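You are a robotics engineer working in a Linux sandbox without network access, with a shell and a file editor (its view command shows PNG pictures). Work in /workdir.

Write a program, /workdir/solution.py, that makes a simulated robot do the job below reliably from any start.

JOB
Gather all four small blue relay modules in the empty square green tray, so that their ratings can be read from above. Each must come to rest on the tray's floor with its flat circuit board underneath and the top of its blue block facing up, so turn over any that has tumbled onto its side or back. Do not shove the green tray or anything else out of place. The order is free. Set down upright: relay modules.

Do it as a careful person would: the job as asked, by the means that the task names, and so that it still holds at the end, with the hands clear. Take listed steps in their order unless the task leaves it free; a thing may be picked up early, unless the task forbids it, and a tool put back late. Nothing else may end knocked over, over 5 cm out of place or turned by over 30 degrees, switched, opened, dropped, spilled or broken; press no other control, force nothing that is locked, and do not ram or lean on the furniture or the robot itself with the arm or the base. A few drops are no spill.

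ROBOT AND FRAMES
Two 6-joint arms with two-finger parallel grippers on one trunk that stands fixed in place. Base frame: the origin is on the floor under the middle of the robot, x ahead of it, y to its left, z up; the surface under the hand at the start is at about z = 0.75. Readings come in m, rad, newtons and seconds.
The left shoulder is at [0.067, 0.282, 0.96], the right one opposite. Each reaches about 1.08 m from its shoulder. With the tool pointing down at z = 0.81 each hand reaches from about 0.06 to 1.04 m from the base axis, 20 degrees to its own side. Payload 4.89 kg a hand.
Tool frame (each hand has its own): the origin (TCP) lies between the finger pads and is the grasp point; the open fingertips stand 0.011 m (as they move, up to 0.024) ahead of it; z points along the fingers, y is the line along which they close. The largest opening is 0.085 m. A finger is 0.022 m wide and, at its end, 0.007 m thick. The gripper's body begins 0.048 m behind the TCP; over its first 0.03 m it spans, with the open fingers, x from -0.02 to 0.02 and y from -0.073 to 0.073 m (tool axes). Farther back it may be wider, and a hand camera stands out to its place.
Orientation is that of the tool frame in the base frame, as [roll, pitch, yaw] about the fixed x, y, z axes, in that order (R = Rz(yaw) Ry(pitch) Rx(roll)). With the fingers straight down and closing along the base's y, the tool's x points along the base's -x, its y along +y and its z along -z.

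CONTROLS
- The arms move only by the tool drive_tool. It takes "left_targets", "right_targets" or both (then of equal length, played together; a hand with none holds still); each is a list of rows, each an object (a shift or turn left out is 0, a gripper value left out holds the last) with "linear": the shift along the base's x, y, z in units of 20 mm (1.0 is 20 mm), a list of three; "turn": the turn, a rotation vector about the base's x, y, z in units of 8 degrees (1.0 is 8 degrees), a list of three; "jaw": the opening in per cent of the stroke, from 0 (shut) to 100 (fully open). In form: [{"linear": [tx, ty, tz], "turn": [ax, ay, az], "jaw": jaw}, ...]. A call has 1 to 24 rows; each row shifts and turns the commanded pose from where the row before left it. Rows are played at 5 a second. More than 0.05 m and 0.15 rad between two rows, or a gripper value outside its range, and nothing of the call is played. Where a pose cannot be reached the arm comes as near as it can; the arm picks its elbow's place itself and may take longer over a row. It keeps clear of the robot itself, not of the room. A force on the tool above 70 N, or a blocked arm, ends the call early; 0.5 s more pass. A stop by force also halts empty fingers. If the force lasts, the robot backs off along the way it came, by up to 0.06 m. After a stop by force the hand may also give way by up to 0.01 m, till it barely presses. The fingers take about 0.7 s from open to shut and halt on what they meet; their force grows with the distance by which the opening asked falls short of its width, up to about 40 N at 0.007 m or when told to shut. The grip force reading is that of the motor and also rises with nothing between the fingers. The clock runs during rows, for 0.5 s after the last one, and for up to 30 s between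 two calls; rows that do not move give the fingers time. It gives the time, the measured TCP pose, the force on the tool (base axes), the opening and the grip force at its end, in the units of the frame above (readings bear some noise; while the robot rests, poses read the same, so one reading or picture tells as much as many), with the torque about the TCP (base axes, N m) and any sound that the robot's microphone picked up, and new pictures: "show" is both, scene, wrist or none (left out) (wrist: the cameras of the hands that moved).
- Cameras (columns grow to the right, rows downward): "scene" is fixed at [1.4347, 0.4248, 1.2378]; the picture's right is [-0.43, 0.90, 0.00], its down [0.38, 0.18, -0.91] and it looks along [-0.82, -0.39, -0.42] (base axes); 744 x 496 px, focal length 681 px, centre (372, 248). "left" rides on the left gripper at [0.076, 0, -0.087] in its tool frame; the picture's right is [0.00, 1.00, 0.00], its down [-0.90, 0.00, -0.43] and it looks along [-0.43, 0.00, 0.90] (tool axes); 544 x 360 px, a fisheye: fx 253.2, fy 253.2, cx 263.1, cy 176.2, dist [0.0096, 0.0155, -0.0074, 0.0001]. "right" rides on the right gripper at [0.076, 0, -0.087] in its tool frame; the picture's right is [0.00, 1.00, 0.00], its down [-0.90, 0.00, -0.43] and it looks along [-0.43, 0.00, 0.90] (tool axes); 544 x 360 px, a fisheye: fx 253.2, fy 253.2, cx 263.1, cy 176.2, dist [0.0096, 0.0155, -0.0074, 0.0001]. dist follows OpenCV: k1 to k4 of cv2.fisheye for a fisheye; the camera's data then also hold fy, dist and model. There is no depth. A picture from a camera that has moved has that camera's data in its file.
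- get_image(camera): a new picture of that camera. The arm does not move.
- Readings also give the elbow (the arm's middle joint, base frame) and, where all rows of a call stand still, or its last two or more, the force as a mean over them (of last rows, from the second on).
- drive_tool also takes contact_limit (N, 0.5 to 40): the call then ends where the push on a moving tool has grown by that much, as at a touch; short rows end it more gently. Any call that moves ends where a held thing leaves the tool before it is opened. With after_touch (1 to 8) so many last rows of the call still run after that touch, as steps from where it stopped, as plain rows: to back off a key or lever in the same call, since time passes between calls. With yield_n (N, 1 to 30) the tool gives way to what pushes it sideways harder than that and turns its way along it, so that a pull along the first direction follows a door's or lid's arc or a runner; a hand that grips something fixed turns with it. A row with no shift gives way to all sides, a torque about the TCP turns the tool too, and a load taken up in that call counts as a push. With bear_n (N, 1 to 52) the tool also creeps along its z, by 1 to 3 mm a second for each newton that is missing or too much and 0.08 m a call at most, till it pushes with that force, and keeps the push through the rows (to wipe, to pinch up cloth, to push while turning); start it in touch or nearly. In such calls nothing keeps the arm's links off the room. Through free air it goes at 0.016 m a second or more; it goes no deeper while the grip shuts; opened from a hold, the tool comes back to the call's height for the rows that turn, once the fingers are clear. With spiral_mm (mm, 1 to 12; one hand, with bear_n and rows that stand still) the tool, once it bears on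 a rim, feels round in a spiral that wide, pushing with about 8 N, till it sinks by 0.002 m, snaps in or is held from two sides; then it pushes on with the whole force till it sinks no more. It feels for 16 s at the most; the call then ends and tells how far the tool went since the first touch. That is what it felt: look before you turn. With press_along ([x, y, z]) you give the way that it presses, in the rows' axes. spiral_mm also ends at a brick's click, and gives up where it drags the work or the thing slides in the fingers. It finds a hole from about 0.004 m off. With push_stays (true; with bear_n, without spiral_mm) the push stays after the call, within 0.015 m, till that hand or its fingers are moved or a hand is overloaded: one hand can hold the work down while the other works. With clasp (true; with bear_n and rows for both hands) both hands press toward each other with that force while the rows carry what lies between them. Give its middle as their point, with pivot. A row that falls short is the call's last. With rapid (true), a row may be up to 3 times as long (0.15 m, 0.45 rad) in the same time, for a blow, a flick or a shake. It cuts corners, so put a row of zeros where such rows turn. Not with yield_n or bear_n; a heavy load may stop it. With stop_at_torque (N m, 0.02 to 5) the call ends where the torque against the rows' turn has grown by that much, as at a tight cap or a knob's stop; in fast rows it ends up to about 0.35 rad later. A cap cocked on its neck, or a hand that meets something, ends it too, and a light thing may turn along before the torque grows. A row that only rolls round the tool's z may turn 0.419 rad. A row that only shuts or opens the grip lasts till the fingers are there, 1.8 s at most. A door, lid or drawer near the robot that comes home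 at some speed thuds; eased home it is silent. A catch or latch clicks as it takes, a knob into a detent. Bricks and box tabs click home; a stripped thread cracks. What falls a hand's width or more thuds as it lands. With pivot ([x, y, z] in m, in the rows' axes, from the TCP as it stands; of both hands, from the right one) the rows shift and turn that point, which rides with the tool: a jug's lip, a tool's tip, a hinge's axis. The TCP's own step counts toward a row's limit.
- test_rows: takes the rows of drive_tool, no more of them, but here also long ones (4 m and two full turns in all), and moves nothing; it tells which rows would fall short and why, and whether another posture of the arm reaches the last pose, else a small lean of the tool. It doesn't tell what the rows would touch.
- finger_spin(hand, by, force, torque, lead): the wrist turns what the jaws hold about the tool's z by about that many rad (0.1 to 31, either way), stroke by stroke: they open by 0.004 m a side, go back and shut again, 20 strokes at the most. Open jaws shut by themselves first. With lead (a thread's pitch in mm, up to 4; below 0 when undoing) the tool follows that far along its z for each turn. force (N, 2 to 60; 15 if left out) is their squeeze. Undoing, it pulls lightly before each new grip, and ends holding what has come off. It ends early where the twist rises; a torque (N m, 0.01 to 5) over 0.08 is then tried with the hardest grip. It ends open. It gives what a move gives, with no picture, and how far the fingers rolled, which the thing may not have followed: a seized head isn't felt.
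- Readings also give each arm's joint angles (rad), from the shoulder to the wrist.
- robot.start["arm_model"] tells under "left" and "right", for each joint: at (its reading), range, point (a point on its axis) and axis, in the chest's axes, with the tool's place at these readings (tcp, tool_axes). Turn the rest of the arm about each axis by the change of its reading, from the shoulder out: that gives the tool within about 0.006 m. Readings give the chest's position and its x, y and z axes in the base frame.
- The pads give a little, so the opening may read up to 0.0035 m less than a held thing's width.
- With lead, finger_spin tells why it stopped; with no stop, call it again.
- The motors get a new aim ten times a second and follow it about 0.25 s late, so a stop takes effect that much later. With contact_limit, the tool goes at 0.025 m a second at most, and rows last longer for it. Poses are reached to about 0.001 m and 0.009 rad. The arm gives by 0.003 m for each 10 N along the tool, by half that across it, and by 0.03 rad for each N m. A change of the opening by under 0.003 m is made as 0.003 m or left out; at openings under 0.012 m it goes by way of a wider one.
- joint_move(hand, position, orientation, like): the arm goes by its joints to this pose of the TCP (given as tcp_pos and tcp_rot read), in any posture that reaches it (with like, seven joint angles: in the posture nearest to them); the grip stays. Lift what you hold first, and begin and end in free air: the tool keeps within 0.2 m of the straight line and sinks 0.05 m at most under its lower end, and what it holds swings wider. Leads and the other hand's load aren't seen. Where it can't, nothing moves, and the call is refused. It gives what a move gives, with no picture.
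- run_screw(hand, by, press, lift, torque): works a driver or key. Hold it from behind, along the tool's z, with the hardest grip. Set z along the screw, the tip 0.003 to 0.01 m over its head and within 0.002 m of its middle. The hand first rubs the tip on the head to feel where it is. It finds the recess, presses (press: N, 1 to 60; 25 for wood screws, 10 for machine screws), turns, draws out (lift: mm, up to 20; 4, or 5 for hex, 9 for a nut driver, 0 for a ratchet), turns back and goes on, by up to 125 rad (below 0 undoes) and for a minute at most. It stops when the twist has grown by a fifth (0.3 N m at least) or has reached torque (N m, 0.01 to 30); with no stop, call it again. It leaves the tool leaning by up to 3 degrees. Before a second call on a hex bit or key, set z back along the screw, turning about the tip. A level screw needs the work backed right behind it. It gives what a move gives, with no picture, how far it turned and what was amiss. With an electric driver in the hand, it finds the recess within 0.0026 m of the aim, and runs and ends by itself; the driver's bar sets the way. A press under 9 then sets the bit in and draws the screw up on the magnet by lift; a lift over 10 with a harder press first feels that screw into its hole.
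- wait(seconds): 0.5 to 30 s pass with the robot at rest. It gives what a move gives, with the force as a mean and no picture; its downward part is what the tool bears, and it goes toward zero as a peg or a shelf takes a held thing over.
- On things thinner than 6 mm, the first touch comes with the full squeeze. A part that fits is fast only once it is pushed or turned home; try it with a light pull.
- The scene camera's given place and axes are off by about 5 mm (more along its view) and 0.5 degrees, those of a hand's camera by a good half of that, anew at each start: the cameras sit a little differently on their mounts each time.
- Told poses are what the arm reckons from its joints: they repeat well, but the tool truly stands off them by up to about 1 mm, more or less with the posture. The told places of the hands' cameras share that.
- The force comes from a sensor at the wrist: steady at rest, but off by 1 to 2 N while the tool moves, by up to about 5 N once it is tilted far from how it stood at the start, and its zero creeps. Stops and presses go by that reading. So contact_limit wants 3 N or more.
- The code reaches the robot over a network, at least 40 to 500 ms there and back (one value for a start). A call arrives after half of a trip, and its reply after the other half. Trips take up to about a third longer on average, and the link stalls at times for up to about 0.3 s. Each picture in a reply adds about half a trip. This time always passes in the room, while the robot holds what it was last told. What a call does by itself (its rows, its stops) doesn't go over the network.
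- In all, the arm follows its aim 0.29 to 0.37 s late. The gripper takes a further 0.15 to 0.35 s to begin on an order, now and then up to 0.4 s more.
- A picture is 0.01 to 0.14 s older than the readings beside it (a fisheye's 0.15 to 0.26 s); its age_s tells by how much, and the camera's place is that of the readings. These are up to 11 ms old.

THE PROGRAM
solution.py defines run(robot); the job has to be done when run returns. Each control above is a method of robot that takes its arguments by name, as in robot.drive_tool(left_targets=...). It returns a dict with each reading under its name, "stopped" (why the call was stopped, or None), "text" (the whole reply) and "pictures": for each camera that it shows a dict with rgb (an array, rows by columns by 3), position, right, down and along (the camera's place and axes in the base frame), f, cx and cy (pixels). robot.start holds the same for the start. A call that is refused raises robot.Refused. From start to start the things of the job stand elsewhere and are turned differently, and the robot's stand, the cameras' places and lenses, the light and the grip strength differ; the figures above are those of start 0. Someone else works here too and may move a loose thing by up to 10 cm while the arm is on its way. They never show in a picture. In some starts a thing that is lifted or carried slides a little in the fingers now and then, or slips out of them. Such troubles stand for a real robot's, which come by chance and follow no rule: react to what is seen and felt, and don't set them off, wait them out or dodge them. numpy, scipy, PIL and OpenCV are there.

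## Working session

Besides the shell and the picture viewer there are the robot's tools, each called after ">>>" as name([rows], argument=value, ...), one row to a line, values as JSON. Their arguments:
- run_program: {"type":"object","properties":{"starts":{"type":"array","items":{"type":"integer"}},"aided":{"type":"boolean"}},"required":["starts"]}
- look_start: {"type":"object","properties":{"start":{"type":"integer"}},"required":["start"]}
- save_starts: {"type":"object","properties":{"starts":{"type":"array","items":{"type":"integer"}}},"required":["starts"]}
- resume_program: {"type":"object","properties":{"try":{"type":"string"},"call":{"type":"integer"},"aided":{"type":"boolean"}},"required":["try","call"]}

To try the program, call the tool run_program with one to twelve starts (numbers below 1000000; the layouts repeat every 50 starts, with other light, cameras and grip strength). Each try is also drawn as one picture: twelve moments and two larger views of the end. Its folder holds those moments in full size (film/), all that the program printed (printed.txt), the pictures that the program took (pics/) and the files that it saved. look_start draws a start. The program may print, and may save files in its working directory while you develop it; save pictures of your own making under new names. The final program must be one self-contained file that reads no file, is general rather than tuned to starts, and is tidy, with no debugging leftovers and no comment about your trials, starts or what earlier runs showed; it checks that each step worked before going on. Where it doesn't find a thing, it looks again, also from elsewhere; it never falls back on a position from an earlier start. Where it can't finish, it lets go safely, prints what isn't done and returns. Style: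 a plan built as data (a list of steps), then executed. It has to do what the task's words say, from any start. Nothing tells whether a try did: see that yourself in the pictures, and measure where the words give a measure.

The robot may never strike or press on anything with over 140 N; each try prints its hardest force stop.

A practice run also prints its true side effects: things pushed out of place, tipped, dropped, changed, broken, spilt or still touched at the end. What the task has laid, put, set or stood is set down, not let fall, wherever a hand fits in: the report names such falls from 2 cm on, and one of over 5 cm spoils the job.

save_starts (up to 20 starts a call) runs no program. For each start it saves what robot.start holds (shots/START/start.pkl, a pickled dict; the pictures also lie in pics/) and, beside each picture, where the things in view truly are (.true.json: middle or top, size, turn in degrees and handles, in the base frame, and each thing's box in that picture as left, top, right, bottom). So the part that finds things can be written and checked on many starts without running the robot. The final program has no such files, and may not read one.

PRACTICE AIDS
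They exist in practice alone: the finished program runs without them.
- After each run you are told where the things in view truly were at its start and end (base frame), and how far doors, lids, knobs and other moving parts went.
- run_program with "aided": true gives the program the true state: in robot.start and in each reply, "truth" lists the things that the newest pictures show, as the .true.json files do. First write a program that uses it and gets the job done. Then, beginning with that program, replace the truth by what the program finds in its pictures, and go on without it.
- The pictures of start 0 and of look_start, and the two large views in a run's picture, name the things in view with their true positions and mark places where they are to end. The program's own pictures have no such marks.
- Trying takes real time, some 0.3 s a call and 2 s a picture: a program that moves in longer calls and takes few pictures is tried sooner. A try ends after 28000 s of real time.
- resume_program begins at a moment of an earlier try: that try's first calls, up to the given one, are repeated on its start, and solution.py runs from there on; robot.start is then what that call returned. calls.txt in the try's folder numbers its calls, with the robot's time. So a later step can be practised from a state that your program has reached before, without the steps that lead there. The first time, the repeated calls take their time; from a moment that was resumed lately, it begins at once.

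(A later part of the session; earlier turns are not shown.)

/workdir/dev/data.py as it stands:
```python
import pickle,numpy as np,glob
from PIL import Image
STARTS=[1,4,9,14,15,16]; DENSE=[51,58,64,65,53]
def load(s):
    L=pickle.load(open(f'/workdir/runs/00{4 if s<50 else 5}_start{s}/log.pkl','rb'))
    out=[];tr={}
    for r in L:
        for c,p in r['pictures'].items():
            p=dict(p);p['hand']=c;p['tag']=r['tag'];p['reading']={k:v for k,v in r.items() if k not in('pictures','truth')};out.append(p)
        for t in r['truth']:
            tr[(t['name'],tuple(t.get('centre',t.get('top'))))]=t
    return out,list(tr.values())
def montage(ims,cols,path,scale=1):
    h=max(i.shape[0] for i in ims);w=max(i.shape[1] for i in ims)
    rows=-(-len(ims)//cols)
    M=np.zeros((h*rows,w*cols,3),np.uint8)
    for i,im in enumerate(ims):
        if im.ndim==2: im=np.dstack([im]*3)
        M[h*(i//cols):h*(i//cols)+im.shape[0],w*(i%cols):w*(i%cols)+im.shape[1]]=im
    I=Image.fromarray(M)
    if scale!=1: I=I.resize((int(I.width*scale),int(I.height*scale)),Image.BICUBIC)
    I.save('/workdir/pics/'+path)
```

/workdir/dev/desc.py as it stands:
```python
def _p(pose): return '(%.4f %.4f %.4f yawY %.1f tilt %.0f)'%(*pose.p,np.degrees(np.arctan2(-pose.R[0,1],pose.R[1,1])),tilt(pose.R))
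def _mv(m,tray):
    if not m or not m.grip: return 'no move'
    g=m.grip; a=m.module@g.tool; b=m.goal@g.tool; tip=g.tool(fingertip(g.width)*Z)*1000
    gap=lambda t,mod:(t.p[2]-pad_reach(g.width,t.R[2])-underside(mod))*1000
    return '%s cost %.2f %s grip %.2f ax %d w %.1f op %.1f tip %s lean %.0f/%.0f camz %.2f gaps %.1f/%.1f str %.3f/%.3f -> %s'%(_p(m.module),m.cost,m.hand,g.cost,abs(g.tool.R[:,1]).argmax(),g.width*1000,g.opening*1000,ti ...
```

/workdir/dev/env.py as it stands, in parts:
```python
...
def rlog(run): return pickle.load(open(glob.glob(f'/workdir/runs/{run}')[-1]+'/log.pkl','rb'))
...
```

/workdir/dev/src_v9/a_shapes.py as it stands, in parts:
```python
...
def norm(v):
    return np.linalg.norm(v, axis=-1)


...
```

>>> run_program(starts=[66,111,2,7], aided=true)

```text
start 66: the program ran to its end; ended at 1515 s after 947 calls; force stops 0; side effects: relay tipped; pin tray was pushed out of place; picture: runs/014_start66/film.png
truly, at the start (base frame, m): relay module middle [0.806, -0.212, 0.762], turned -51.0 degrees; pin tray top [0.629, 0.177, 0.752], turned -135.0 degrees; relay module middle [0.571, 0.046, 0.758], turned -139.0 degrees; relay module middle [0.626, 0.059, 0.759], turned 33.0 degrees; relay module middle [0.544, 0.214, 0.759], turned 112.0 degrees; fuse carrier middle [0.602, -0.177, 0.813], turned -135.0 degrees; pulse dial middle [0.569, -0.13, 0.805], turned to -60.0 degrees (shut -120.0, open 120.0); fire button middle [0.593, -0.093, 0.797], slid to -0.0 (shut 0.0, open 0.002); auto switch middle [0.617, -0.068, 0.8], turned to 8.0 degrees (shut 8.0, open -8.0); driver power plug middle [0.691, -0.091, 0.817], turned -135.0 degrees; coil driver middle [0.619, -0.11, 0.781], turned -135.0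 degrees; arm switch middle [0.641, -0.044, 0.8], turned to 8.0 degrees (shut 8.0, open -8.0); pliers handle middle [0.572, -0.268, 0.755], turned to 0.0 degrees (shut 0.0, open 30.0); usb cable middle [0.625, -0.319, 0.782]; long-nose pliers middle [0.54, -0.28, 0.755], turned 139.0 degrees; pin tray middle [0.629, 0.177, 0.76], turned -135.0 degrees
truly, at the end (base frame, m): relay module middle [0.748, 0.161, 0.76], turned -2.0 degrees; pin tray top [0.712, 0.189, 0.752], turned -90.0 degrees; relay module middle [0.694, 0.214, 0.761], turned 179.0 degrees; relay module middle [0.728, 0.162, 0.761], turned 0.0 degrees; relay module middle [0.688, 0.17, 0.761], turned -170.0 degrees; steel ball middle [0.478, -0.579, 0.798], turned -135.0 degrees; taped coil middle [0.482, -0.555, 0.789], turned -98.0 degrees; speckled track curve middle [0.518, -0.689, 0.787], turned -135.0 degrees; jumper wire middle [0.621, -0.569, 0.796]; jumper wire middle [0.633, -0.587, 0.799]; charcoal track curve middle [0.56, -0.436, 0.783], turned -135.0 degrees; jumper wire middle [0.636, -0.575, 0.791]; controller board middle [0.603, -0.548, 0.757], turned 5.0 degrees; usb plug middle [0.598, -0.494, 0.759], turned 5.0 degrees; sensor wire middle [0.425, -0.358, 0.754]; sensor wire middle [0.433, -0.358, 0.755]
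truly, parts that move: pulse dial turns from -120 (shut) to 120 (open) degrees: -60 at the start, -60 to -60 on the way, -60 at the end; fire button slides from 0 (shut) to 2 (open) mm: -0 at the start, -0 to -0 on the way, -0 at the end; auto switch turns from 8 (shut) to -8 (open) degrees: 8 at the start, 8 to 8 on the way, 8 at the end; arm switch turns from 8 (shut) to -8 (open) degrees: 8 at the start, 8 to 8 on the way, 8 at the end; pliers handle turns from 0 (shut) to 30 (open) degrees: 0 at the start, 0 to 0 on the way, 0 at the end; volts dial turns from -120 (shut) to 120 (open) degrees: 0 at the start, 0 to 0 on the way, 0 at the end; supply power switch turns from 8 (shut) to -8 (open) degrees: 8 at the start, 8 to 8 on the way, 8 at the end; front long box flap turns from 0 (shut) to 190 (open) degrees: 229 at the start, 229 to 229 on the way, 229 at the end
carry: the module slipped out of the fingers
centre_over_goal: test drop
carry: the module slipped out of the fingers
centre_over_goal: test drop
carry: the module slipped out of the fingers
carry: the module slipped out of the fingers
centre_over_goal: test drop
centre_over_goal: the module slipped out of the fingers
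inspect: stopped in row 1 (left hand): the held thing left the tool; the commanded pose is now the measured one
set_down: the module met something above its place
centre_over_goal: the tray doesn't show where it was
inspect: the tray is no longer where it was
centre_over_module: the module doesn't show where it was
Not done: 1 of the relay modules aren't upright in the tray; 0 weren't found.

start 111: the program ran to its end; ended at 1518 s after 832 calls; force stops 0; side effects: relay tipped; pin tray was pushed out of place; picture: runs/014_start111/film.png
truly, at the start (base frame, m): relay module middle [0.876, -0.283, 0.762], turned -51.0 degrees; pin tray top [0.7, 0.106, 0.752], turned -135.0 degrees; relay module middle [0.642, -0.025, 0.758], turned -139.0 degrees; relay module middle [0.824, 0.329, 0.759], turned -65.0 degrees; relay module middle [0.538, 0.004, 0.759], turned -86.0 degrees; steel ball middle [0.549, -0.649, 0.798], turned -135.0 degrees; taped coil middle [0.552, -0.625, 0.789], turned -98.0 degrees; sensor wire middle [0.617, -0.646, 0.792]; sensor wire middle [0.616, -0.659, 0.791]; sensor wire middle [0.496, -0.428, 0.754]; sensor wire middle [0.504, -0.428, 0.755]; speckled track curve middle [0.589, -0.759, 0.787], turned -135.0 degrees; coil lead middle [0.524, -0.415, 0.754]; charcoal track curve middle [0.631, -0.507, 0.783], turned -135.0 degrees; coil lead middle [0.513, -0.408, 0.752]; jumper pin middle [0.652, -0.639, 0.77], turned 5.0 degrees
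truly, at the end (base frame, m): relay module middle [0.826, 0.191, 0.761], turned 90.0 degrees; pin tray top [0.804, 0.211, 0.752], turned 2.0 degrees; relay module middle [0.825, 0.225, 0.761], turned 91.0 degrees; relay module middle [0.812, 0.249, 0.76], turned 89.0 degrees; relay module middle [0.781, 0.192, 0.761], turned 92.0 degrees; steel ball middle [0.549, -0.649, 0.798], turned -135.0 degrees; taped coil middle [0.552, -0.625, 0.789], turned -98.0 degrees; sensor wire middle [0.496, -0.428, 0.754]; sensor wire middle [0.617, -0.646, 0.792]; sensor wire middle [0.504, -0.428, 0.755]; sensor wire middle [0.616, -0.659, 0.791]; coil lead middle [0.524, -0.415, 0.754]; coil lead middle [0.513, -0.408, 0.752]; charcoal track curve middle [0.631, -0.507, 0.783], turned -135.0 degrees; speckled track curve middle [0.589, -0.759, 0.787], turned -135.0 degrees; jumper pin middle [0.652, -0.639, 0.77], turned 5.0 degrees
truly, parts that move: pulse dial turns from -120 (shut) to 120 (open) degrees: -60 at the start, -60 to -60 on the way, -60 at the end; fire button slides from 0 (shut) to 2 (open) mm: -0 at the start, -0 to -0 on the way, -0 at the end; auto switch turns from 8 (shut) to -8 (open) degrees: 8 at the start, 8 to 8 on the way, 8 at the end; arm switch turns from 8 (shut) to -8 (open) degrees: 8 at the start, 8 to 8 on the way, 8 at the end; pliers handle turns from 0 (shut) to 30 (open) degrees: 0 at the start, 0 to 0 on the way, 0 at the end; volts dial turns from -120 (shut) to 120 (open) degrees: 0 at the start, 0 to 0 on the way, 0 at the end; supply power switch turns from 8 (shut) to -8 (open) degrees: 8 at the start, 8 to 8 on the way, 8 at the end; front long box flap turns from 0 (shut) to 190 (open) degrees: 229 at the start, 229 to 229 on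 the way, 229 at the end
lift: the module slipped out of the fingers
centre_over_goal: test drop
carry: the module slipped out of the fingers
carry: the module slipped out of the fingers
centre_over_goal: test drop
lower: the fingers met something before they were around the module
inspect: the tray is no longer where it was
lower: the fingers met something before they were around the module
inspect: the tray is no longer where it was
lower: the fingers met something before they were around the module
lower: the fingers met something before they were around the module
lower: the fingers met something before they were around the module
lower: the fingers met something before they were around the module
lower: the fingers met something before they were around the module
lower: the fingers met something before they were around the module
centre_over_module: the module doesn't show where it was
Not done: 1 of the relay modules aren't upright in the tray; 0 weren't found.

start 2: the program ran to its end; ended at 895 s after 533 calls; force stops 0; side effects: none; picture: runs/014_start2/film.png
truly, at the start (base frame, m): relay module middle [0.806, -0.212, 0.762], turned -51.0 degrees; pin tray top [0.629, 0.177, 0.752], turned -135.0 degrees; relay module middle [0.571, 0.046, 0.758], turned -139.0 degrees; relay module middle [0.663, 0.291, 0.759], turned -111.0 degrees; relay module middle [0.513, 0.033, 0.759], turned -101.0 degrees; fuse carrier middle [0.602, -0.177, 0.813], turned -135.0 degrees; pulse dial middle [0.569, -0.13, 0.805], turned to -60.0 degrees (shut -120.0, open 120.0); fire button middle [0.593, -0.093, 0.797], slid to -0.0 (shut 0.0, open 0.002); auto switch middle [0.617, -0.068, 0.8], turned to 8.0 degrees (shut 8.0, open -8.0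); driver power plug middle [0.691, -0.091, 0.817], turned -135.0 degrees; coil driver middle [0.619, -0.11, 0.781], turned -135.0 degrees; arm switch middle [0.641, -0.044, 0.8], turned to 8.0 degrees (shut 8.0, open -8.0); pliers handle middle [0.572, -0.268, 0.755], turned to 0.0 degrees (shut 0.0, open 30.0); pin tray middle [0.629, 0.177, 0.76], turned -135.0 degrees; long-nose pliers middle [0.54, -0.28, 0.755], turned 139.0 degrees; usb cable middle [0.625, -0.319, 0.782]
truly, at the end (base frame, m): relay module middle [0.614, 0.16, 0.761], turned -40.0 degrees; pin tray top [0.629, 0.177, 0.752], turned -135.0 degrees; relay module middle [0.631, 0.206, 0.761], turned 135.0 degrees; relay module middle [0.599, 0.18, 0.761], turned -45.0 degrees; relay module middle [0.63, 0.148, 0.761], turned 138.0 degrees; coil lead middle [0.448, -0.531, 0.796]; steel ball middle [0.478, -0.579, 0.798], turned -135.0 degrees; taped coil middle [0.482, -0.555, 0.789], turned -98.0 degrees; speckled track curve middle [0.518, -0.689, 0.787], turned -135.0 degrees; jumper wire middle [0.621, -0.569, 0.796]; jumper wire middle [0.633, -0.587, 0.799]; charcoal track curve middle [0.56, -0.436, 0.783], turned -135.0 degrees; jumper wire middle [0.636, -0.575, 0.791]; controller board middle [0.603, -0.548, 0.757], turned 5.0 degrees; usb plug middle [0.598, -0.494, 0.759], turned 5.0 degrees; sensor wire middle [0.425, -0.358, 0.754]
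truly, parts that move: pulse dial turns from -120 (shut) to 120 (open) degrees: -60 at the start, -60 to -60 on the way, -60 at the end; fire button slides from 0 (shut) to 2 (open) mm: -0 at the start, -0 to -0 on the way, -0 at the end; auto switch turns from 8 (shut) to -8 (open) degrees: 8 at the start, 8 to 8 on the way, 8 at the end; arm switch turns from 8 (shut) to -8 (open) degrees: 8 at the start, 8 to 8 on the way, 8 at the end; pliers handle turns from 0 (shut) to 30 (open) degrees: 0 at the start, 0 to 0 on the way, 0 at the end; volts dial turns from -120 (shut) to 120 (open) degrees: 0 at the start, 0 to 0 on the way, 0 at the end; supply power switch turns from 8 (shut) to -8 (open) degrees: 8 at the start, 8 to 8 on the way, 8 at the end; front long box flap turns from 0 (shut) to 190 (open) degrees: 229 at the start, 229 to 229 on the way, 229 at the end
centre_over_module: the module doesn't show where it was
centre_over_goal: test drop
centre_over_goal: test drop
lower: the fingers met something before they were around the module
centre_over_goal: test drop
All four relay modules stand upright in the tray.

start 7: the program ran to its end; ended at 1002 s after 596 calls; force stops 0; side effects: none; picture: runs/014_start7/film.png
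truly, at the start (base frame, m): relay module middle [0.806, -0.283, 0.762], turned -51.0 degrees; pin tray top [0.629, 0.106, 0.752], turned -135.0 degrees; relay module middle [0.571, -0.025, 0.758], turned -139.0 degrees; relay module middle [0.843, 0.264, 0.759], turned -57.0 degrees; relay module middle [0.407, -0.066, 0.759], turned -67.0 degrees; fuse carrier middle [0.602, -0.248, 0.813], turned -135.0 degrees; pulse dial middle [0.569, -0.201, 0.805], turned to -60.0 degrees (shut -120.0, open 120.0); fire button middle [0.593, -0.164, 0.797], slid to -0.0 (shut 0.0, open 0.002); auto switch middle [0.617, -0.139, 0.8], turned to 8.0 degrees (shut 8.0, open -8.0); driver power plug middle [0.691, -0.162, 0.817], turned -135.0 degrees; coil driver middle [0.619, -0.18, 0.781], turned -135.0 degrees; usb cable middle [0.625, -0.389, 0.782]; pliers handle middle [0.572, -0.339, 0.755], turned to 0.0 degrees (shut 0.0, open 30.0); long-nose pliers middle [0.54, -0.351, 0.755], turned 139.0 degrees; arm switch middle [0.641, -0.115, 0.8], turned to 8.0 degrees (shut 8.0, open -8.0); pin tray middle [0.629, 0.106, 0.76], turned -135.0 degrees
truly, at the end (base frame, m): relay module middle [0.634, 0.138, 0.761], turned -38.0 degrees; pin tray top [0.629, 0.111, 0.752], turned -133.0 degrees; relay module middle [0.658, 0.113, 0.761], turned -43.0 degrees; relay module middle [0.602, 0.105, 0.761], turned -43.0 degrees; relay module middle [0.589, 0.118, 0.761], turned 139.0 degrees; steel ball middle [0.478, -0.649, 0.798], turned -135.0 degrees; taped coil middle [0.482, -0.625, 0.789], turned -98.0 degrees; charcoal track curve middle [0.56, -0.507, 0.783], turned -135.0 degrees; sensor wire middle [0.425, -0.428, 0.754]; sensor wire middle [0.433, -0.428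, 0.755]; coil lead middle [0.454, -0.415, 0.754]; coil lead middle [0.442, -0.408, 0.752]; speckled track curve middle [0.518, -0.759, 0.787], turned -135.0 degrees; usb plug middle [0.598, -0.565, 0.759], turned 5.0 degrees; jumper wire middle [0.633, -0.658, 0.799]; controller board middle [0.603, -0.619, 0.757], turned 5.0 degrees
truly, parts that move: pulse dial turns from -120 (shut) to 120 (open) degrees: -60 at the start, -60 to -60 on the way, -60 at the end; fire button slides from 0 (shut) to 2 (open) mm: -0 at the start, -0 to -0 on the way, -0 at the end; auto switch turns from 8 (shut) to -8 (open) degrees: 8 at the start, 8 to 8 on the way, 8 at the end; pliers handle turns from 0 (shut) to 30 (open) degrees: 0 at the start, 0 to 0 on the way, 0 at the end; arm switch turns from 8 (shut) to -8 (open) degrees: 8 at the start, 8 to 8 on the way, 8 at the end; volts dial turns from -120 (shut) to 120 (open) degrees: 0 at the start, 0 to 0 on the way, 0 at the end; supply power switch turns from 8 (shut) to -8 (open) degrees: 8 at the start, 8 to 8 on the way, 8 at the end; front long box flap turns from 0 (shut) to 190 (open) degrees: 229 at the start, 229 to 229 on the way, 229 at the end
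centre_over_goal: test drop
centre_over_goal: test drop
centre_over_goal: test drop
All four relay modules stand upright in the tray.
```

```bash
cd /workdir/dev && cat moved.py calls.py && cat > traym.py <<'E'
from env import *
for run in sys.argv[1:]:
    last=None
    for i,(n,k,r) in enumerate(rlog(run)):
        for t in r.get('truth') or []:
            if t['name']=='pin tray' and 'centre' in t:
                cur=np.r_[t['centre'][:2],t['yaw']]
                if last is not None and (norm(cur[:2]-last[:2])>0.0015 or abs(cur[2]-last[2])>1): print(run,li,'->',i,((cur-last)*(1000,1000,1)).round(1))
                last=cur; li=i
E
python traym.py 014_start66 014_start111 014_start2 014_start7
```

```text
from env import *
for run in sys.argv[1:]:
    L=rlog(run); seen={}
    for i,(n,k,r) in enumerate(L):
        for t in r.get('truth') or []:
            if t['name']=='relay module': continue
            c=np.array(t.get('centre',t.get('top'))); s=seen.setdefault(t['name'],[])
            if not any(norm(c-c0)<0.0025 and abs((t.get('yaw',0)-y+180)%360-180)<4 for c0,y in s):
                s.append((c,t.get('yaw',0)))
                if i>84 or 'clip' in t['name']: print(run,i,t['name'],c,t.get('yaw'),t.get('tilt'),t.get('size'))
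    if len(sys.argv)==2: print({k:[tuple(map(float,c)) for c,y in v] for k,v in seen.items()})
from env import *
def show(run,a,b):
    L=rlog(run)
    for i in range(a,b+1):
        n,k,r=L[i]
        if n=='wait': continue
        s='%d %s '%(i,n[:5])
        hs=[h for h in HANDS if h+'_targets' in k]
        for h in hs:
            rows=k[h+'_targets']
            s+='%s n%d lin %s rot %s jaw %s %s'%(h,len(rows),(sum(np.array(x.get('linear',[0,0,0])) for x in rows)*20).round(0),(sum(np.array(x.get('turn',[0,0,0])) for x in rows)*8).round(0),rows[0].get('jaw'),k.get('contact_limit',''))
            s+=' -> t %.1f %s w %.1f gf %.1f F %s %s'%(r['time_s'],r[h+'_tcp_pos'],r[h+'_gripper_width']*1000,r[h+'_gripper_force'],r[h+'_contact_force'],r['stopped'] or '')
            s+=' '.join(l for l in r['text'].split('\n') if 'sound' in l or 'heard' in l)
        if n=='get_image': s+=str([(t['centre'],t['yaw'],t['tilt']) for t in r.get('truth') or [] if t['name']=='relay module'])
        print(s)
if __name__=='__main__':
    for r in sys.argv[2:]: show(sys.argv[1],*map(int,r.split('-'))); print()
014_start66 230 -> 231 [ 2.  2. -1.]
014_start66 289 -> 290 [-2. -2.  2.]
014_start66 624 -> 625 [3. 3. 0.]
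014_start66 625 -> 626 [-11. -12.   0.]
014_start66 628 -> 629 [ 30. 158.  45.]
014_start66 788 -> 789 [ 1.  3. -1.]
014_start66 789 -> 790 [ 0. 16.  0.]
014_start66 792 -> 793 [  -1. -108.    0.]
014_start66 798 -> 799 [-59. -70.  83.]
014_start66 802 -> 803 [109. -14.   0.]
014_start66 805 -> 806 [11. 79.  0.]
014_start66 808 -> 809 [-109.   15.    0.]
014_start66 811 -> 812 [  69.    7. -113.]
014_start66 911 -> 912 [2. 2. 0.]
014_start66 912 -> 913 [ -8. -14.   0.]
014_start66 915 -> 916 [ 47. -48.  30.]
014_start111 498 -> 499 [10. 12.  0.]
014_start111 565 -> 566 [11. 11.  0.]
014_start111 696 -> 697 [-2.  2.  1.]
014_start111 697 -> 698 [ 10. -12.   0.]
014_start111 700 -> 701 [ 70.  94. 136.]
014_start7 395 -> 396 [ 4. -1.  2.]
014_start7 396 -> 397 [-4.  6.  0.]
```

```bash
cd /workdir/dev && python calls.py 014_start66 618-630 786-794 | cut -c1-330; awk '$1>=605 && $1<=645' ../runs/014_start66/notes.txt | cut -c1-260
```

```text
618 drive left n16 lin [  50. -111.  -22.] rot [   0.    0. -124.] jaw None  -> t 998.0 [0.6362, 0.1333, 0.8681] w 54.0 gf 0.0 F [-0.1, 0.3, 0.2] 
619 drive left n1 lin [  0.   0. -30.] rot [-0. -0. -0.] jaw None  -> t 998.9 [0.6359, 0.134, 0.838] w 54.0 gf 0.1 F [0.2, -0.3, 0.0] 
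620 drive left n9 lin [  0.   0. -33.] rot [-0. -0.  0.] jaw None 4.0 -> t 1001.4 [0.6363, 0.1338, 0.8048] w 54.0 gf 0.0 F [0.2, 0.0, 0.6] 
622 get_i [([0.639, 0.13, 0.76], -44.0, 94), ([0.657, 0.18, 0.761], 136.0, 0), ([0.626, 0.148, 0.761], -45.0, 0), ([0.597, 0.178, 0.761], 146.0, 0)]
623 drive left n1 lin [ 1. -1.  0.] rot [-0. -0. -0.] jaw None  -> t 1003.4 [0.6366, 0.1329, 0.8051] w 54.0 gf 0.1 F [-0.1, 0.1, 0.1] 
624 drive left n12 lin [  0.   0. -28.] rot [ 0. -0.  0.] jaw None 4.0 -> t 1006.5 [0.637, 0.1331, 0.7772] w 54.0 gf 0.2 F [0.3, 0.1, 0.0] 
625 drive left n1 lin [0 0 0] rot [0 0 0] jaw 0.0  -> t 1012.2 [0.6369, 0.1331, 0.7773] w 40.7 gf 33.2 F [0.5, 0.0, 0.2] 
626 drive left n8 lin [-11. -11.  14.] rot [ 0. -0.  0.] jaw None 4.0 -> t 1014.6 [0.6259, 0.1214, 0.7914] w 40.7 gf 33.7 F [0.0, -0.2, -0.8] 
627 drive left n4 lin [ 0.  0. 28.] rot [ 0. -0.  0.] jaw None  -> t 1016.1 [0.6258, 0.1214, 0.8189] w 40.7 gf 33.3 F [0.3, -0.2, -0.7] 
628 drive left n1 lin [0. 0. 5.] rot [ 0. -0.  0.] jaw None  -> t 1017.0 [0.6257, 0.1213, 0.8238] w 40.7 gf 33.8 F [0.3, 0.0, -1.2] 
629 drive left n10 lin [ 61. 174. -12.] rot [-0. -0. 44.] jaw None  -> t 1019.9 [0.6869, 0.2954, 0.8119] w 40.7 gf 34.2 F [0.5, -0.5, -0.7] 
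630 drive left n1 lin [-0. -0. -5.] rot [-0.  0. -0.] jaw None  -> t 1020.8 [0.687, 0.2953, 0.8079] w 40.7 gf 34.0 F [0.2, -0.1, -0.8] 

786 get_i [([0.689, 0.296, 0.76], -1.0, 94), ([0.602, 0.182, 0.759], 127.0, 0), ([0.668, 0.302, 0.761], -1.0, 0), ([0.627, 0.303, 0.761], -169.0, 0)]
787 drive left n1 lin [ 1. -1.  0.] rot [0. 0. 0.] jaw None  -> t 1237.9 [0.6836, 0.2971, 0.8035] w 54.0 gf 0.1 F [0.1, 0.1, 0.4] 
788 drive left n12 lin [  0.   0. -28.] rot [-0. -0.  0.] jaw None 4.0 -> t 1241.0 [0.6836, 0.2968, 0.7756] w 54.0 gf 0.1 F [0.3, 0.1, 0.5] 
789 drive left n1 lin [0 0 0] rot [0 0 0] jaw 0.0  -> t 1246.8 [0.6837, 0.2969, 0.7767] w 40.7 gf 33.6 F [0.2, 0.1, 2.5] 
790 drive left n8 lin [ 0. 16. 14.] rot [-0. -0.  0.] jaw None 4.0 -> t 1249.1 [0.6838, 0.3133, 0.7896] w 40.7 gf 33.5 F [0.4, -0.1, -0.9] 
791 drive left n4 lin [ 0.  0. 28.] rot [-0. -0.  0.] jaw None  -> t 1250.6 [0.6844, 0.3134, 0.8179] w 40.7 gf 33.2 F [0.3, 0.0, -1.0] 
792 drive left n1 lin [0. 0. 3.] rot [-0. -0.  0.] jaw None  -> t 1251.6 [0.6842, 0.3136, 0.821] w 40.7 gf 33.5 F [0.1, 0.1, -0.8] 
793 drive left n6 lin [  -1. -108.   -9.] rot [-0. -0.  0.] jaw None  -> t 1253.5 [0.6828, 0.2052, 0.8118] w 40.7 gf 33.8 F [-0.1, 0.1, -0.8] 
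794 drive left n1 lin [ 0. -0. -5.] rot [ 0.  0. -0.] jaw None  -> t 1254.4 [0.6834, 0.2053, 0.8076] w 40.7 gf 33.8 F [-0.1, -0.1, -0.4] 

 616   972    track tray d [0.1 0.2 0. ] 1.2deg m 0.90 (0.6295 0.1769 0.7500 yawY 46.2 tilt 0)
 616   972    module_at (0.6574 0.1815 0.7587 yawY 136.6 tilt 0) m 0.86 err [ 0.4  1.5 -2.3] yaw 136 tilt 0
 616   972    module_at (0.5973 0.1795 0.7587 yawY 145.9 tilt 0) m 0.93 err [ 0.3  1.5 -2.3] yaw 146 tilt 0
 616   972    module_at (0.6258 0.1500 0.7587 yawY -44.9 tilt 0) m 0.73 err [-0.2  2.  -2.3] yaw -45 tilt 0
 616   972    module_at (0.6390 0.1318 0.7581 yawY 135.8 tilt 94) m 0.87 err [-0.   1.8 -1.9] yaw -44 tilt 94
 616   972    module_at (0.6257 0.1500 0.7587 yawY -44.9 tilt 0) m 0.91 err [-0.3  2.  -2.3] yaw -45 tilt 0
 616   972    module_at (0.6574 0.1815 0.7587 yawY 136.6 tilt 0) m 0.93 err [ 0.4  1.5 -2.3] yaw 136 tilt 0
 616   972    module_at (0.6390 0.1318 0.7581 yawY 135.8 tilt 94) m 0.87 err [-0.   1.8 -1.9] yaw -44 tilt 94
 616   972 inspect left tcp [0.5863 0.2459 0.8899] w 85.0 F [0.4, -0.2, 0.1] 
 616   972 MOVE (0.6390 0.1318 0.7581 yawY 135.8 tilt 94) cost -14.30 left grip 0.60 ax 1 w 39.0 op 54.0 tip [-3.7  0.  -3.2] lean 0/0 camz -0.00 gaps 4.6/4.6 str 0.533/0.528 -> (0.6900 0.2950 0.7581 yawY 180.0 tilt 94)
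 620  1001    feel 32.9 -> -0.1
 622  1002    track mod d [ 0.8 -1.6  0. ] 0.4deg m 0.91 err [ 0.8  0.2 -1.9] yaw -44 tilt 94
 623  1003 centre_over_module left tcp [0.6366 0.1329 0.8051] w 54.0 F [-0.1, 0.1, 0.1] 
 624  1006    feel 28.0 -> 0.1
 624  1006 lower left tcp [0.637  0.1331 0.7772] w 54.0 F [0.3, 0.1, 0.0] 
 625  1012 close left tcp [0.6369 0.1331 0.7773] w 40.7 F [0.5, 0.0, 0.2] 
 626  1015 draw_out left tcp [0.6259 0.1214 0.7914] w 40.7 F [0.0, -0.2, -0.8] 
 631  1022    feel 2.5 -> -0.3
 631  1022 carry left tcp [0.6868 0.2954 0.8042] w 40.7 F [0.6, 0.3, -0.4] 
 632  1023 centre_over_goal left tcp [0.6868 0.2953 0.805 ] w 40.7 F [0.3, 0.0, -0.1] 
 634  1028    feel 35.0 -> 7.3
 634  1028 set_down left tcp [0.6865 0.2951 0.7773] w 40.7 F [0.6, 0.2, 0.5] 
 635  1030 release left tcp [0.6866 0.2951 0.7773] w 46.2 F [0.6, 0.3, 0.2] 
```

View /workdir/runs/014_start66/film.png

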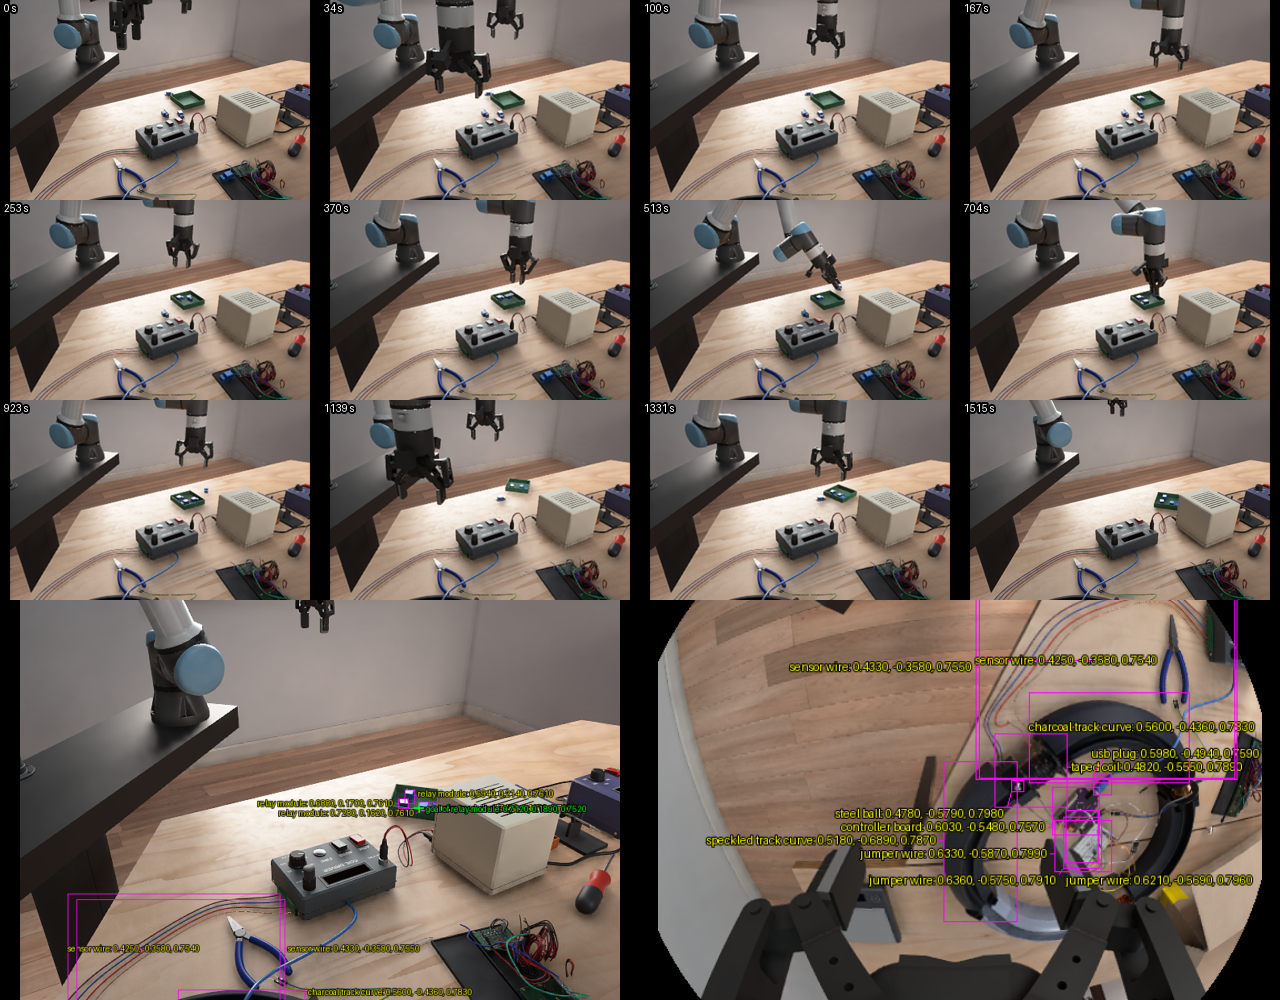

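```bash
cd /workdir/dev && python calls.py 014_start111 496-500 564-567 695-699 | cut -c1-230;  python calls.py 014_start7 393-399 | cut -c1-230; python calls.py 014_start66 228-232 287-291| cut -c1-230; grep -h "MOVE\|!!\|DROP\| close \| touch \| drag " ../runs/014_start111/notes.txt | cut -c1-235
```

```text
496 drive right n1 lin [0. 1. 0.] rot [-0.  0. -2.] jaw None  -> t 896.6 [0.7159, 0.0647, 0.8174] w 29.6 gf 0.0 F [0.3, -0.5, 0.4] 
497 drive right n1 lin [0 0 0] rot [0 0 0] jaw 0.0  -> t 898.3 [0.7159, 0.0647, 0.8174] w 0.0 gf 20.7 F [0.2, -0.5, 0.6] 
498 drive right n24 lin [  0.   0. -35.] rot [ 0.  0. -0.] jaw None 4.0 -> t 903.2 [0.7161, 0.0648, 0.7921] w 0.0 gf 20.2 F [0.3, -0.4, 1.4] stopped in row 21 (right hand): the force on the tool changed by as much as was asked; th
499 drive right n8 lin [11. 11.  0.] rot [-0.  0. -0.] jaw None  -> t 905.7 [0.727, 0.0763, 0.7921] w 0.0 gf 20.3 F [-0.6, -1.9, 3.8] 
500 drive right n4 lin [ 0.  0. 28.] rot [-0.  0. -0.] jaw None  -> t 907.4 [0.7274, 0.076, 0.8188] w 0.0 gf 20.2 F [0.0, -0.3, -0.4] 

564 drive left n1 lin [0 0 0] rot [0 0 0] jaw 0.0  -> t 1032.1 [0.7248, 0.0751, 0.8183] w 0.0 gf 18.9 F [1.0, -0.3, 1.0] 
565 drive left n24 lin [  0.   0. -35.] rot [ 0.  0. -0.] jaw None 4.0 -> t 1037.0 [0.7246, 0.0748, 0.7918] w 0.0 gf 19.3 F [0.9, -0.7, 1.5] stopped in row 21 (left hand): the force on the tool changed by as much as was asked; the
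566 drive left n8 lin [11. 11.  0.] rot [ 0.  0. -0.] jaw None  -> t 1039.5 [0.736, 0.0857, 0.7917] w 0.0 gf 19.0 F [-0.1, -1.1, 3.0] 
567 drive left n4 lin [ 0.  0. 28.] rot [ 0.  0. -0.] jaw None  -> t 1041.3 [0.7356, 0.0861, 0.8182] w 0.0 gf 19.4 F [1.1, -0.9, 0.3] 

695 drive left n1 lin [1. 0. 0.] rot [0. 0. 0.] jaw None  -> t 1294.6 [0.7569, 0.1058, 0.8103] w 31.6 gf 0.1 F [1.1, -0.8, 0.5] 
696 drive left n12 lin [  0.   0. -28.] rot [0. 0. 0.] jaw None 4.0 -> t 1298.0 [0.7568, 0.1062, 0.7825] w 31.6 gf 0.0 F [1.3, -0.7, 0.7] 
697 drive left n1 lin [0 0 0] rot [0 0 0] jaw 0.0  -> t 1303.9 [0.7568, 0.1062, 0.7825] w 19.9 gf 25.2 F [1.2, -0.5, 1.4] 
698 drive left n8 lin [ 11. -11.  14.] rot [0. 0. 0.] jaw None 4.0 -> t 1306.5 [0.7675, 0.094, 0.7962] w 19.9 gf 24.6 F [1.1, -0.5, -0.9] 
699 drive left n4 lin [ 0.  0. 28.] rot [0. 0. 0.] jaw None  -> t 1308.3 [0.7679, 0.0943, 0.8241] w 19.9 gf 25.3 F [1.4, -0.4, -0.7] 

393 get_i [([0.635, 0.134, 0.761], -40.0, 0), ([0.597, 0.126, 0.767], 45.0, 115), ([0.605, 0.098, 0.761], -50.0, 0), ([0.69, 0.22, 0.758], 0.0, 94)]
394 drive left n1 lin [1. 1. 0.] rot [-0.  0.  2.] jaw None  -> t 664.5 [0.576, 0.1209, 0.8182] w 30.8 gf 0.1 F [2.5, 2.5, -2.7] 
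395 drive left n12 lin [  0.   0. -28.] rot [-0. -0.  0.] jaw None 4.0 -> t 667.7 [0.5764, 0.1213, 0.7908] w 30.8 gf 0.0 F [2.1, 2.7, -2.7] 
396 drive left n1 lin [0 0 0] rot [0 0 0] jaw 0.0  -> t 670.7 [0.5758, 0.121, 0.7934] w 15.6 gf 39.5 F [-0.1, 3.3, 5.2] 
397 drive left n5 lin [ 0.  0. 14.] rot [-0. -0.  0.] jaw None 4.0 -> t 672.0 [0.5765, 0.1207, 0.7967] w 12.0 gf 39.5 F [1.7, 3.8, 3.1] stopped in row 3 (left hand): the force on the tool changed by as much as was asked; the comma
398 drive left n1 lin [0 0 0] rot [0 0 0] jaw 0.0  -> t 672.9 [0.5766, 0.1207, 0.7967] w 12.0 gf 39.9 F [1.9, 3.8, 2.6] 
399 drive left n4 lin [ 0.  0. 28.] rot [-0. -0.  0.] jaw None  -> t 674.5 [0.5762, 0.121, 0.8235] w 12.0 gf 40.0 F [2.3, 2.6, -3.2] 

228 drive left n3 lin [  0.  -0. -10.] rot [-0.  0. -0.] jaw None 4.0 -> t 334.3 [0.6245, 0.1469, 0.8106] w 15.2 gf 33.9 F [0.2, 0.5, 0.3] 
229 drive left n1 lin [ 0.  0. 20.] rot [ 0.  0. -0.] jaw None  -> t 336.1 [0.6241, 0.146, 0.8309] w 15.2 gf 33.1 F [0.3, 0.6, -0.3] 
230 drive left n9 lin [-17.  35.  -4.] rot [ -0.  -0. -66.] jaw None  -> t 338.6 [0.6072, 0.1809, 0.8262] w 15.2 gf 33.5 F [0.3, 0.2, -0.2] 
231 drive left n1 lin [0 0 0] rot [0 0 0] jaw 35.52941176470588  -> t 339.9 [0.6072, 0.1809, 0.8263] w 30.3 gf 0.1 F [0.2, 0.4, 0.0] 
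232 drive left n1 lin [ 0.  0. 30.] rot [-0.  0.  0.] jaw None  -> t 340.8 [0.6072, 0.181, 0.8568] w 30.3 gf 0.0 F [-0.1, 0.6, 0.0] 

287 drive left n1 lin [0 0 0] rot [0 0 0] jaw 0.0  -> t 437.4 [0.6881, 0.3117, 0.7749] w 38.9 gf 33.6 F [0.2, 0.4, 0.9] 
288 drive left n5 lin [ 0.  0. 14.] rot [ 0. -0. -0.] jaw None 4.0 -> t 439.1 [0.6881, 0.3118, 0.7888] w 38.9 gf 33.3 F [0.0, 0.8, 0.4] 
289 drive left n4 lin [ 0.  0. 28.] rot [ 0. -0. -0.] jaw None  -> t 440.6 [0.6881, 0.3116, 0.8169] w 38.9 gf 33.8 F [-0.1, 0.8, 0.1] 
290 drive left n17 lin [-13. -17.  53.] rot [ 74. -74. -54.] jaw None  -> t 444.7 [0.6744, 0.295, 0.8701] w 21.8 gf 2.0 F [1.0, 1.1, -0.1] stopped in row 17 (left hand): the held thing left the tool; the commanded pose is now the 
291 drive left n1 lin [0 0 0] rot [0 0 0] jaw 0.0  -> t 445.6 [0.6745, 0.295, 0.87] w 0.0 gf 27.3 F [1.2, 1.0, -0.1] 

  84    75 MOVE (0.5383 0.0034 0.7587 yawY -86.9 tilt 0) cost -6.32 left grip 0.02 ax 0 w 15.0 op 30.0 tip [ 0.   3.  -2.5] lean 0/0 camz 0.00 gaps 6.2/6.2 str 0.526/0.596 -> (-0.0180 0.0222 0.0107 yawY 0.0 tilt 0)
  99   127 MOVE (0.5384 0.0031 0.7587 yawY -86.8 tilt 0) cost -6.32 left grip 0.02 ax 0 w 15.0 op 30.0 tip [ 0.   3.  -2.5] lean 0/0 camz 0.00 gaps 6.2/6.2 str 0.526/0.596 -> (-0.0180 0.0222 0.0107 yawY 0.0 tilt 0)
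 108   156 close left tcp [0.5414 0.0028 0.7807] w 15.2 F [0.5, -0.8, 1.0] 
 126   180 MOVE (0.5424 0.0165 0.7587 yawY -86.5 tilt 0) cost -6.32 left grip 0.02 ax 0 w 15.0 op 30.0 tip [ 0.   3.  -2.5] lean 0/0 camz 0.00 gaps 6.2/6.2 str 0.520/0.596 -> (-0.0180 0.0222 0.0107 yawY 0.0 tilt 0)
 135   207 close left tcp [0.5449 0.0167 0.7809] w 15.2 F [0.1, -0.8, 0.4] 
 161   245 MOVE (0.8238 0.3284 0.7587 yawY -65.4 tilt 0) cost -6.27 left grip 0.02 ax 0 w 15.0 op 30.0 tip [ 0.   3.  -2.5] lean 0/0 camz 0.00 gaps 6.2/6.2 str 0.663/0.581 -> (-0.0180 -0.0222 0.0107 yawY 0.0 tilt 0)
 175   267 MOVE (0.8244 0.3279 0.7587 yawY -64.9 tilt 0) cost -6.26 left grip 0.02 ax 0 w 15.0 op 30.0 tip [ 0.   3.  -2.5] lean 0/0 camz 0.00 gaps 6.2/6.2 str 0.664/0.581 -> (-0.0180 -0.0222 0.0107 yawY 0.0 tilt 0)
 184   290 close left tcp [0.8265 0.3293 0.7805] w 15.2 F [0.2, -0.6, 1.4] 
 192   305 DROP 1
 207   322 MOVE (0.7254 0.0866 0.7608 yawY -58.3 tilt 180) cost -24.26 left grip 3.22 ax 1 w 39.0 op 46.0 tip [1.7 0.  1.1] lean 33/53 camz -0.54 gaps 1.2/0.9 str 0.518/0.581 -> (0.7500 0.2200 0.7581 yawY 90.0 tilt 94)
 216   352 close left tcp [0.7168 0.0994 0.7791] w 38.6 F [-0.5, -2.7, 0.8] 
 237   388 MOVE (0.8772 -0.2816 0.7610 yawY -50.7 tilt 0) cost -4.61 right grip 0.69 ax 0 w 15.0 op 30.0 tip [ 0.  -1.  -2.2] lean 10/10 camz -0.17 gaps 4.6/4.6 str 0.679/0.648 -> (-0.0180 -0.0222 0.0107 yawY -0.0 tilt 0)
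 254   417 MOVE (0.8766 -0.2811 0.7608 yawY -51.1 tilt 0) cost -4.40 right grip 0.92 ax 0 w 15.0 op 30.0 tip [ 0.  -4.1 -3.4] lean 5/5 camz -0.09 gaps 4.4/4.4 str 0.696/0.668 -> (-0.0180 -0.0222 0.0107 yawY -0.0 tilt 0)
 263   441 close right tcp [ 0.8737 -0.2862  0.7818] w 15.6 F [0.0, -0.2, 0.7] 
 291   484 MOVE (0.6416 -0.0241 0.7601 yawY 39.8 tilt 94) cost -2.61 left grip 5.13 ax 1 w 30.3 op 45.3 tip [ 3.1 -2.7  0.2] lean 57/37 camz 0.84 gaps 1.9/2.2 str 0.611/0.475 -> (0.0200 -0.0142 0.0107 yawY 180.0 tilt 0)
 307   521 MOVE (0.6419 -0.0254 0.7581 yawY 40.6 tilt 94) cost -2.33 left grip 5.26 ax 1 w 30.3 op 45.3 tip [ 4.3 -2.7 -0.7] lean 57/37 camz 0.84 gaps 3.2/1.3 str 0.615/0.530 -> (0.8250 0.2650 0.7587 yawY 150.0 tilt 0)
 316   543 close left tcp [ 0.6303 -0.0387  0.7758] w 30.8 F [-0.2, -0.9, -0.7] 
 321   555 !! carry: the module slipped out of the fingers
 336   572 MOVE (0.7884 0.2856 0.7581 yawY 142.4 tilt 94) cost -1.20 left grip 5.13 ax 1 w 30.3 op 45.3 tip [-3.1 -2.7  0.2] lean 57/37 camz 0.84 gaps 1.9/2.2 str 0.480/0.529 -> (0.8250 0.2650 0.7587 yawY -30.0 tilt 0)
 347   604 close left tcp [0.7754 0.2989 0.7748] w 30.8 F [-1.6, -3.6, 0.2] 
 372   644 MOVE (0.8256 0.2643 0.7587 yawY -30.6 tilt 0) cost -6.21 left grip 0.02 ax 0 w 15.0 op 30.0 tip [ 0.   3.  -2.5] lean 0/0 camz 0.00 gaps 6.2/6.2 str 0.674/0.614 -> (0.0180 -0.0222 0.0107 yawY 0.0 tilt 0)
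 381   667 close left tcp [0.8273 0.2664 0.7806] w 15.6 F [0.9, -0.7, 0.9] 
 385   675 !! carry: the module slipped out of the fingers
 399   691 MOVE (0.7505 0.2172 0.7581 yawY 90.3 tilt 94) cost -1.65 left grip 5.64 ax 1 w 30.3 op 45.3 tip [ 3.4 -2.7  0.3] lean 52/42 camz 0.79 gaps 2.8/1.6 str 0.706/0.553 -> (0.8100 0.2500 0.7587 yawY 120.0 tilt 0)
 408   716 close left tcp [0.7521 0.2001 0.7765] w 30.8 F [0.6, 1.0, 0.2] 
 430   751 MOVE (0.8125 0.2469 0.7587 yawY 120.3 tilt 0) cost -5.79 left grip 0.02 ax 0 w 15.0 op 30.0 tip [ 0.   3.  -2.5] lean 0/0 camz 0.00 gaps 6.2/6.2 str 0.661/0.629 -> (0.0180 0.0222 0.0107 yawY 180.0 tilt 0)
 438   771 close left tcp [0.8094 0.2451 0.7804] w 15.2 F [0.5, -1.3, 0.7] 
 446   784 DROP 3
 460   800 MOVE (0.7169 0.0669 0.7581 yawY 133.8 tilt 94) cost 11.14 left grip 1.52 ax 2 w 16.0 op 31.0 tip [ -0.4 -10.6   0.3] lean 30/30 camz -0.50 gaps 1.1/1.1 str 0.715/0.525 -> (0.8100 0.2500 0.7581 yawY -90.0 tilt 94)
 470   837 !! lower: the fingers met something before they were around the module
 486   854 MOVE (0.7167 0.0676 0.7596 yawY 134.2 tilt 94) cost -10.59 right grip 0.00 ax 2 w 0.0 op 0.0 tip [6.1 3.  0.6] lean 0/0 camz 0.00 gaps 14.1/14.1 str 0.708/0.724 -> (0.0373 0.0001 0.0096 yawY 179.0 tilt 94)
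 498   903 touch right tcp [0.7161 0.0648 0.7921] w 0.0 F [0.3, -0.4, 1.4] stop
 499   906 drag right tcp [0.727  0.0763 0.7921] w 0.0 F [-0.6, -1.9, 3.8] 
 516   926 !! inspect: the tray is no longer where it was
 533   953 MOVE (0.7272 0.0780 0.7581 yawY 133.8 tilt 94) cost 12.49 left grip 1.74 ax 2 w 16.0 op 31.0 tip [ -1.8 -12.5   0.3] lean 22/22 camz -0.37 gaps 1.1/1.1 str 0.706/0.549 -> (0.8100 0.2500 0.7581 yawY -90.0 tilt 94)
 543   985 !! lower: the fingers met something before they were around the module
 557  1000 MOVE (0.7269 0.0788 0.7600 yawY 134.4 tilt 94) cost -10.75 left grip 0.00 ax 2 w 0.0 op 0.0 tip [6.1 3.  0.6] lean 0/0 camz 0.00 gaps 14.1/14.1 str 0.641/0.646 -> (0.0373 0.0002 0.0100 yawY 179.1 tilt 94)
 565  1037 touch left tcp [0.7246 0.0748 0.7918] w 0.0 F [0.9, -0.7, 1.5] stop
 566  1040 drag left tcp [0.736  0.0857 0.7917] w 0.0 F [-0.1, -1.1, 3.0] 
 581  1057 !! inspect: the tray is no longer where it was
 594  1070 MOVE (0.7384 0.0891 0.7581 yawY 134.1 tilt 94) cost 10.97 left grip 1.52 ax 2 w 16.0 op 31.0 tip [ -0.4 -10.6   0.3] lean 30/30 camz -0.50 gaps 1.1/1.1 str 0.729/0.525 -> (0.8100 0.2500 0.7581 yawY -90.0 tilt 94)
 604  1105 !! lower: the fingers met something before they were around the module
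 618  1121 MOVE (0.7380 0.0890 0.7581 yawY 134.6 tilt 94) cost 12.46 left grip 1.74 ax 2 w 16.0 op 31.0 tip [ -1.8 -12.5   0.3] lean 22/22 camz 0.37 gaps 1.1/1.1 str 0.711/0.601 -> (0.8100 0.2500 0.7581 yawY -150.0 tilt 94)
 627  1153 !! lower: the fingers met something before they were around the module
 641  1169 MOVE (0.7383 0.0890 0.7581 yawY 134.1 tilt 94) cost 10.76 left grip 0.86 ax 2 w 16.0 op 31.0 tip [ 2.6 -3.1  0.3] lean 40/40 camz 0.64 gaps 2.5/2.5 str 0.748/0.565 -> (0.8100 0.2500 0.7581 yawY -150.0 tilt 94)
 650  1198 !! lower: the fingers met something before they were around the module
 664  1213 MOVE (0.7383 0.0891 0.7581 yawY 134.1 tilt 94) cost -4.79 left grip 0.80 ax 1 w 0.0 op 0.0 tip [ 5.9 -4.3 -2.6] lean 0/0 camz -0.00 gaps 14.1/14.1 str 0.646/0.646 -> (0.0341 -0.0082 0.0081 yawY 178.6 tilt 94)
 672  1247 touch left tcp [0.74   0.0931 0.7932] w 0.0 F [0.5, -1.0, 0.9] stop
 673  1248 drag left tcp [0.743  0.0998 0.7929] w 0.0 F [-0.1, -2.4, 3.2] 
 688  1266 MOVE (0.7430 0.0953 0.7597 yawY 134.6 tilt 94) cost -14.95 left grip 0.59 ax 2 w 16.0 op 31.0 tip [ -1.1 -12.    0.3] lean 11/11 camz -0.17 gaps 4.0/4.0 str 0.689/0.598 -> (0.8100 0.2500 0.7581 yawY -90.0 tilt 94)
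 697  1304 close left tcp [0.7568 0.1062 0.7825] w 19.9 F [1.2, -0.5, 1.4] 
 721  1342 MOVE (0.8124 0.2490 0.7581 yawY -91.2 tilt 94) cost 29.88 left grip 9.19 ax 1 w 30.3 op 37.3 tip [ 6.7 -2.7 -2.6] lean 57/37 camz 0.84 gaps 5.7/-0.5 str 0.651/0.403 -> (0.6900 0.2350 0.7587 yawY 180.0 tilt 0)
 730  1361 !! lower: the fingers met something before they were around the module
 744  1377 MOVE (0.8124 0.2489 0.7581 yawY -91.3 tilt 94) cost 38.26 left grip 7.01 ax 1 w 30.3 op 37.3 tip [ 6.4 -2.7 -2.8] lean 62/32 camz 0.88 gaps 5.0/0.0 str 0.657/0.415 -> (0.6900 0.2350 0.7587 yawY 180.0 tilt 0)
 753  1396 !! lower: the fingers met something before they were around the module
 770  1416 MOVE (0.8125 0.2486 0.7581 yawY -91.7 tilt 94) cost 45.12 left grip 7.01 ax 1 w 30.3 op 37.3 tip [ 6.4 -2.7 -2.8] lean 62/32 camz 0.88 gaps 5.0/0.0 str 0.659/0.415 -> (0.6900 0.2350 0.7587 yawY 180.0 tilt 0)
 779  1435 !! lower: the fingers met something before they were around the module
 793  1451 MOVE (0.8126 0.2485 0.7581 yawY -92.0 tilt 94) cost 48.67 left grip 9.16 ax 1 w 30.3 op 45.3 tip [ 0.8 -2.7  5.4] lean 42/52 camz -0.67 gaps 1.1/5.5 str 0.647/0.380 -> (0.6900 0.2350 0.7587 yawY 150.0 tilt 0)
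 800  1470 !! centre_over_module: the module doesn't show where it was
 814  1485 MOVE (0.8256 0.2252 0.7605 yawY 90.2 tilt 0) cost 4.93 left grip 7.14 ax 1 w 18.8 op 33.8 tip [1.5 3.  4.5] lean 0/0 camz 0.00 gaps 13.2/13.2 str 0.679/0.645 -> (0.0180 0.0222 0.0107 yawY -0.0 tilt 0)
```

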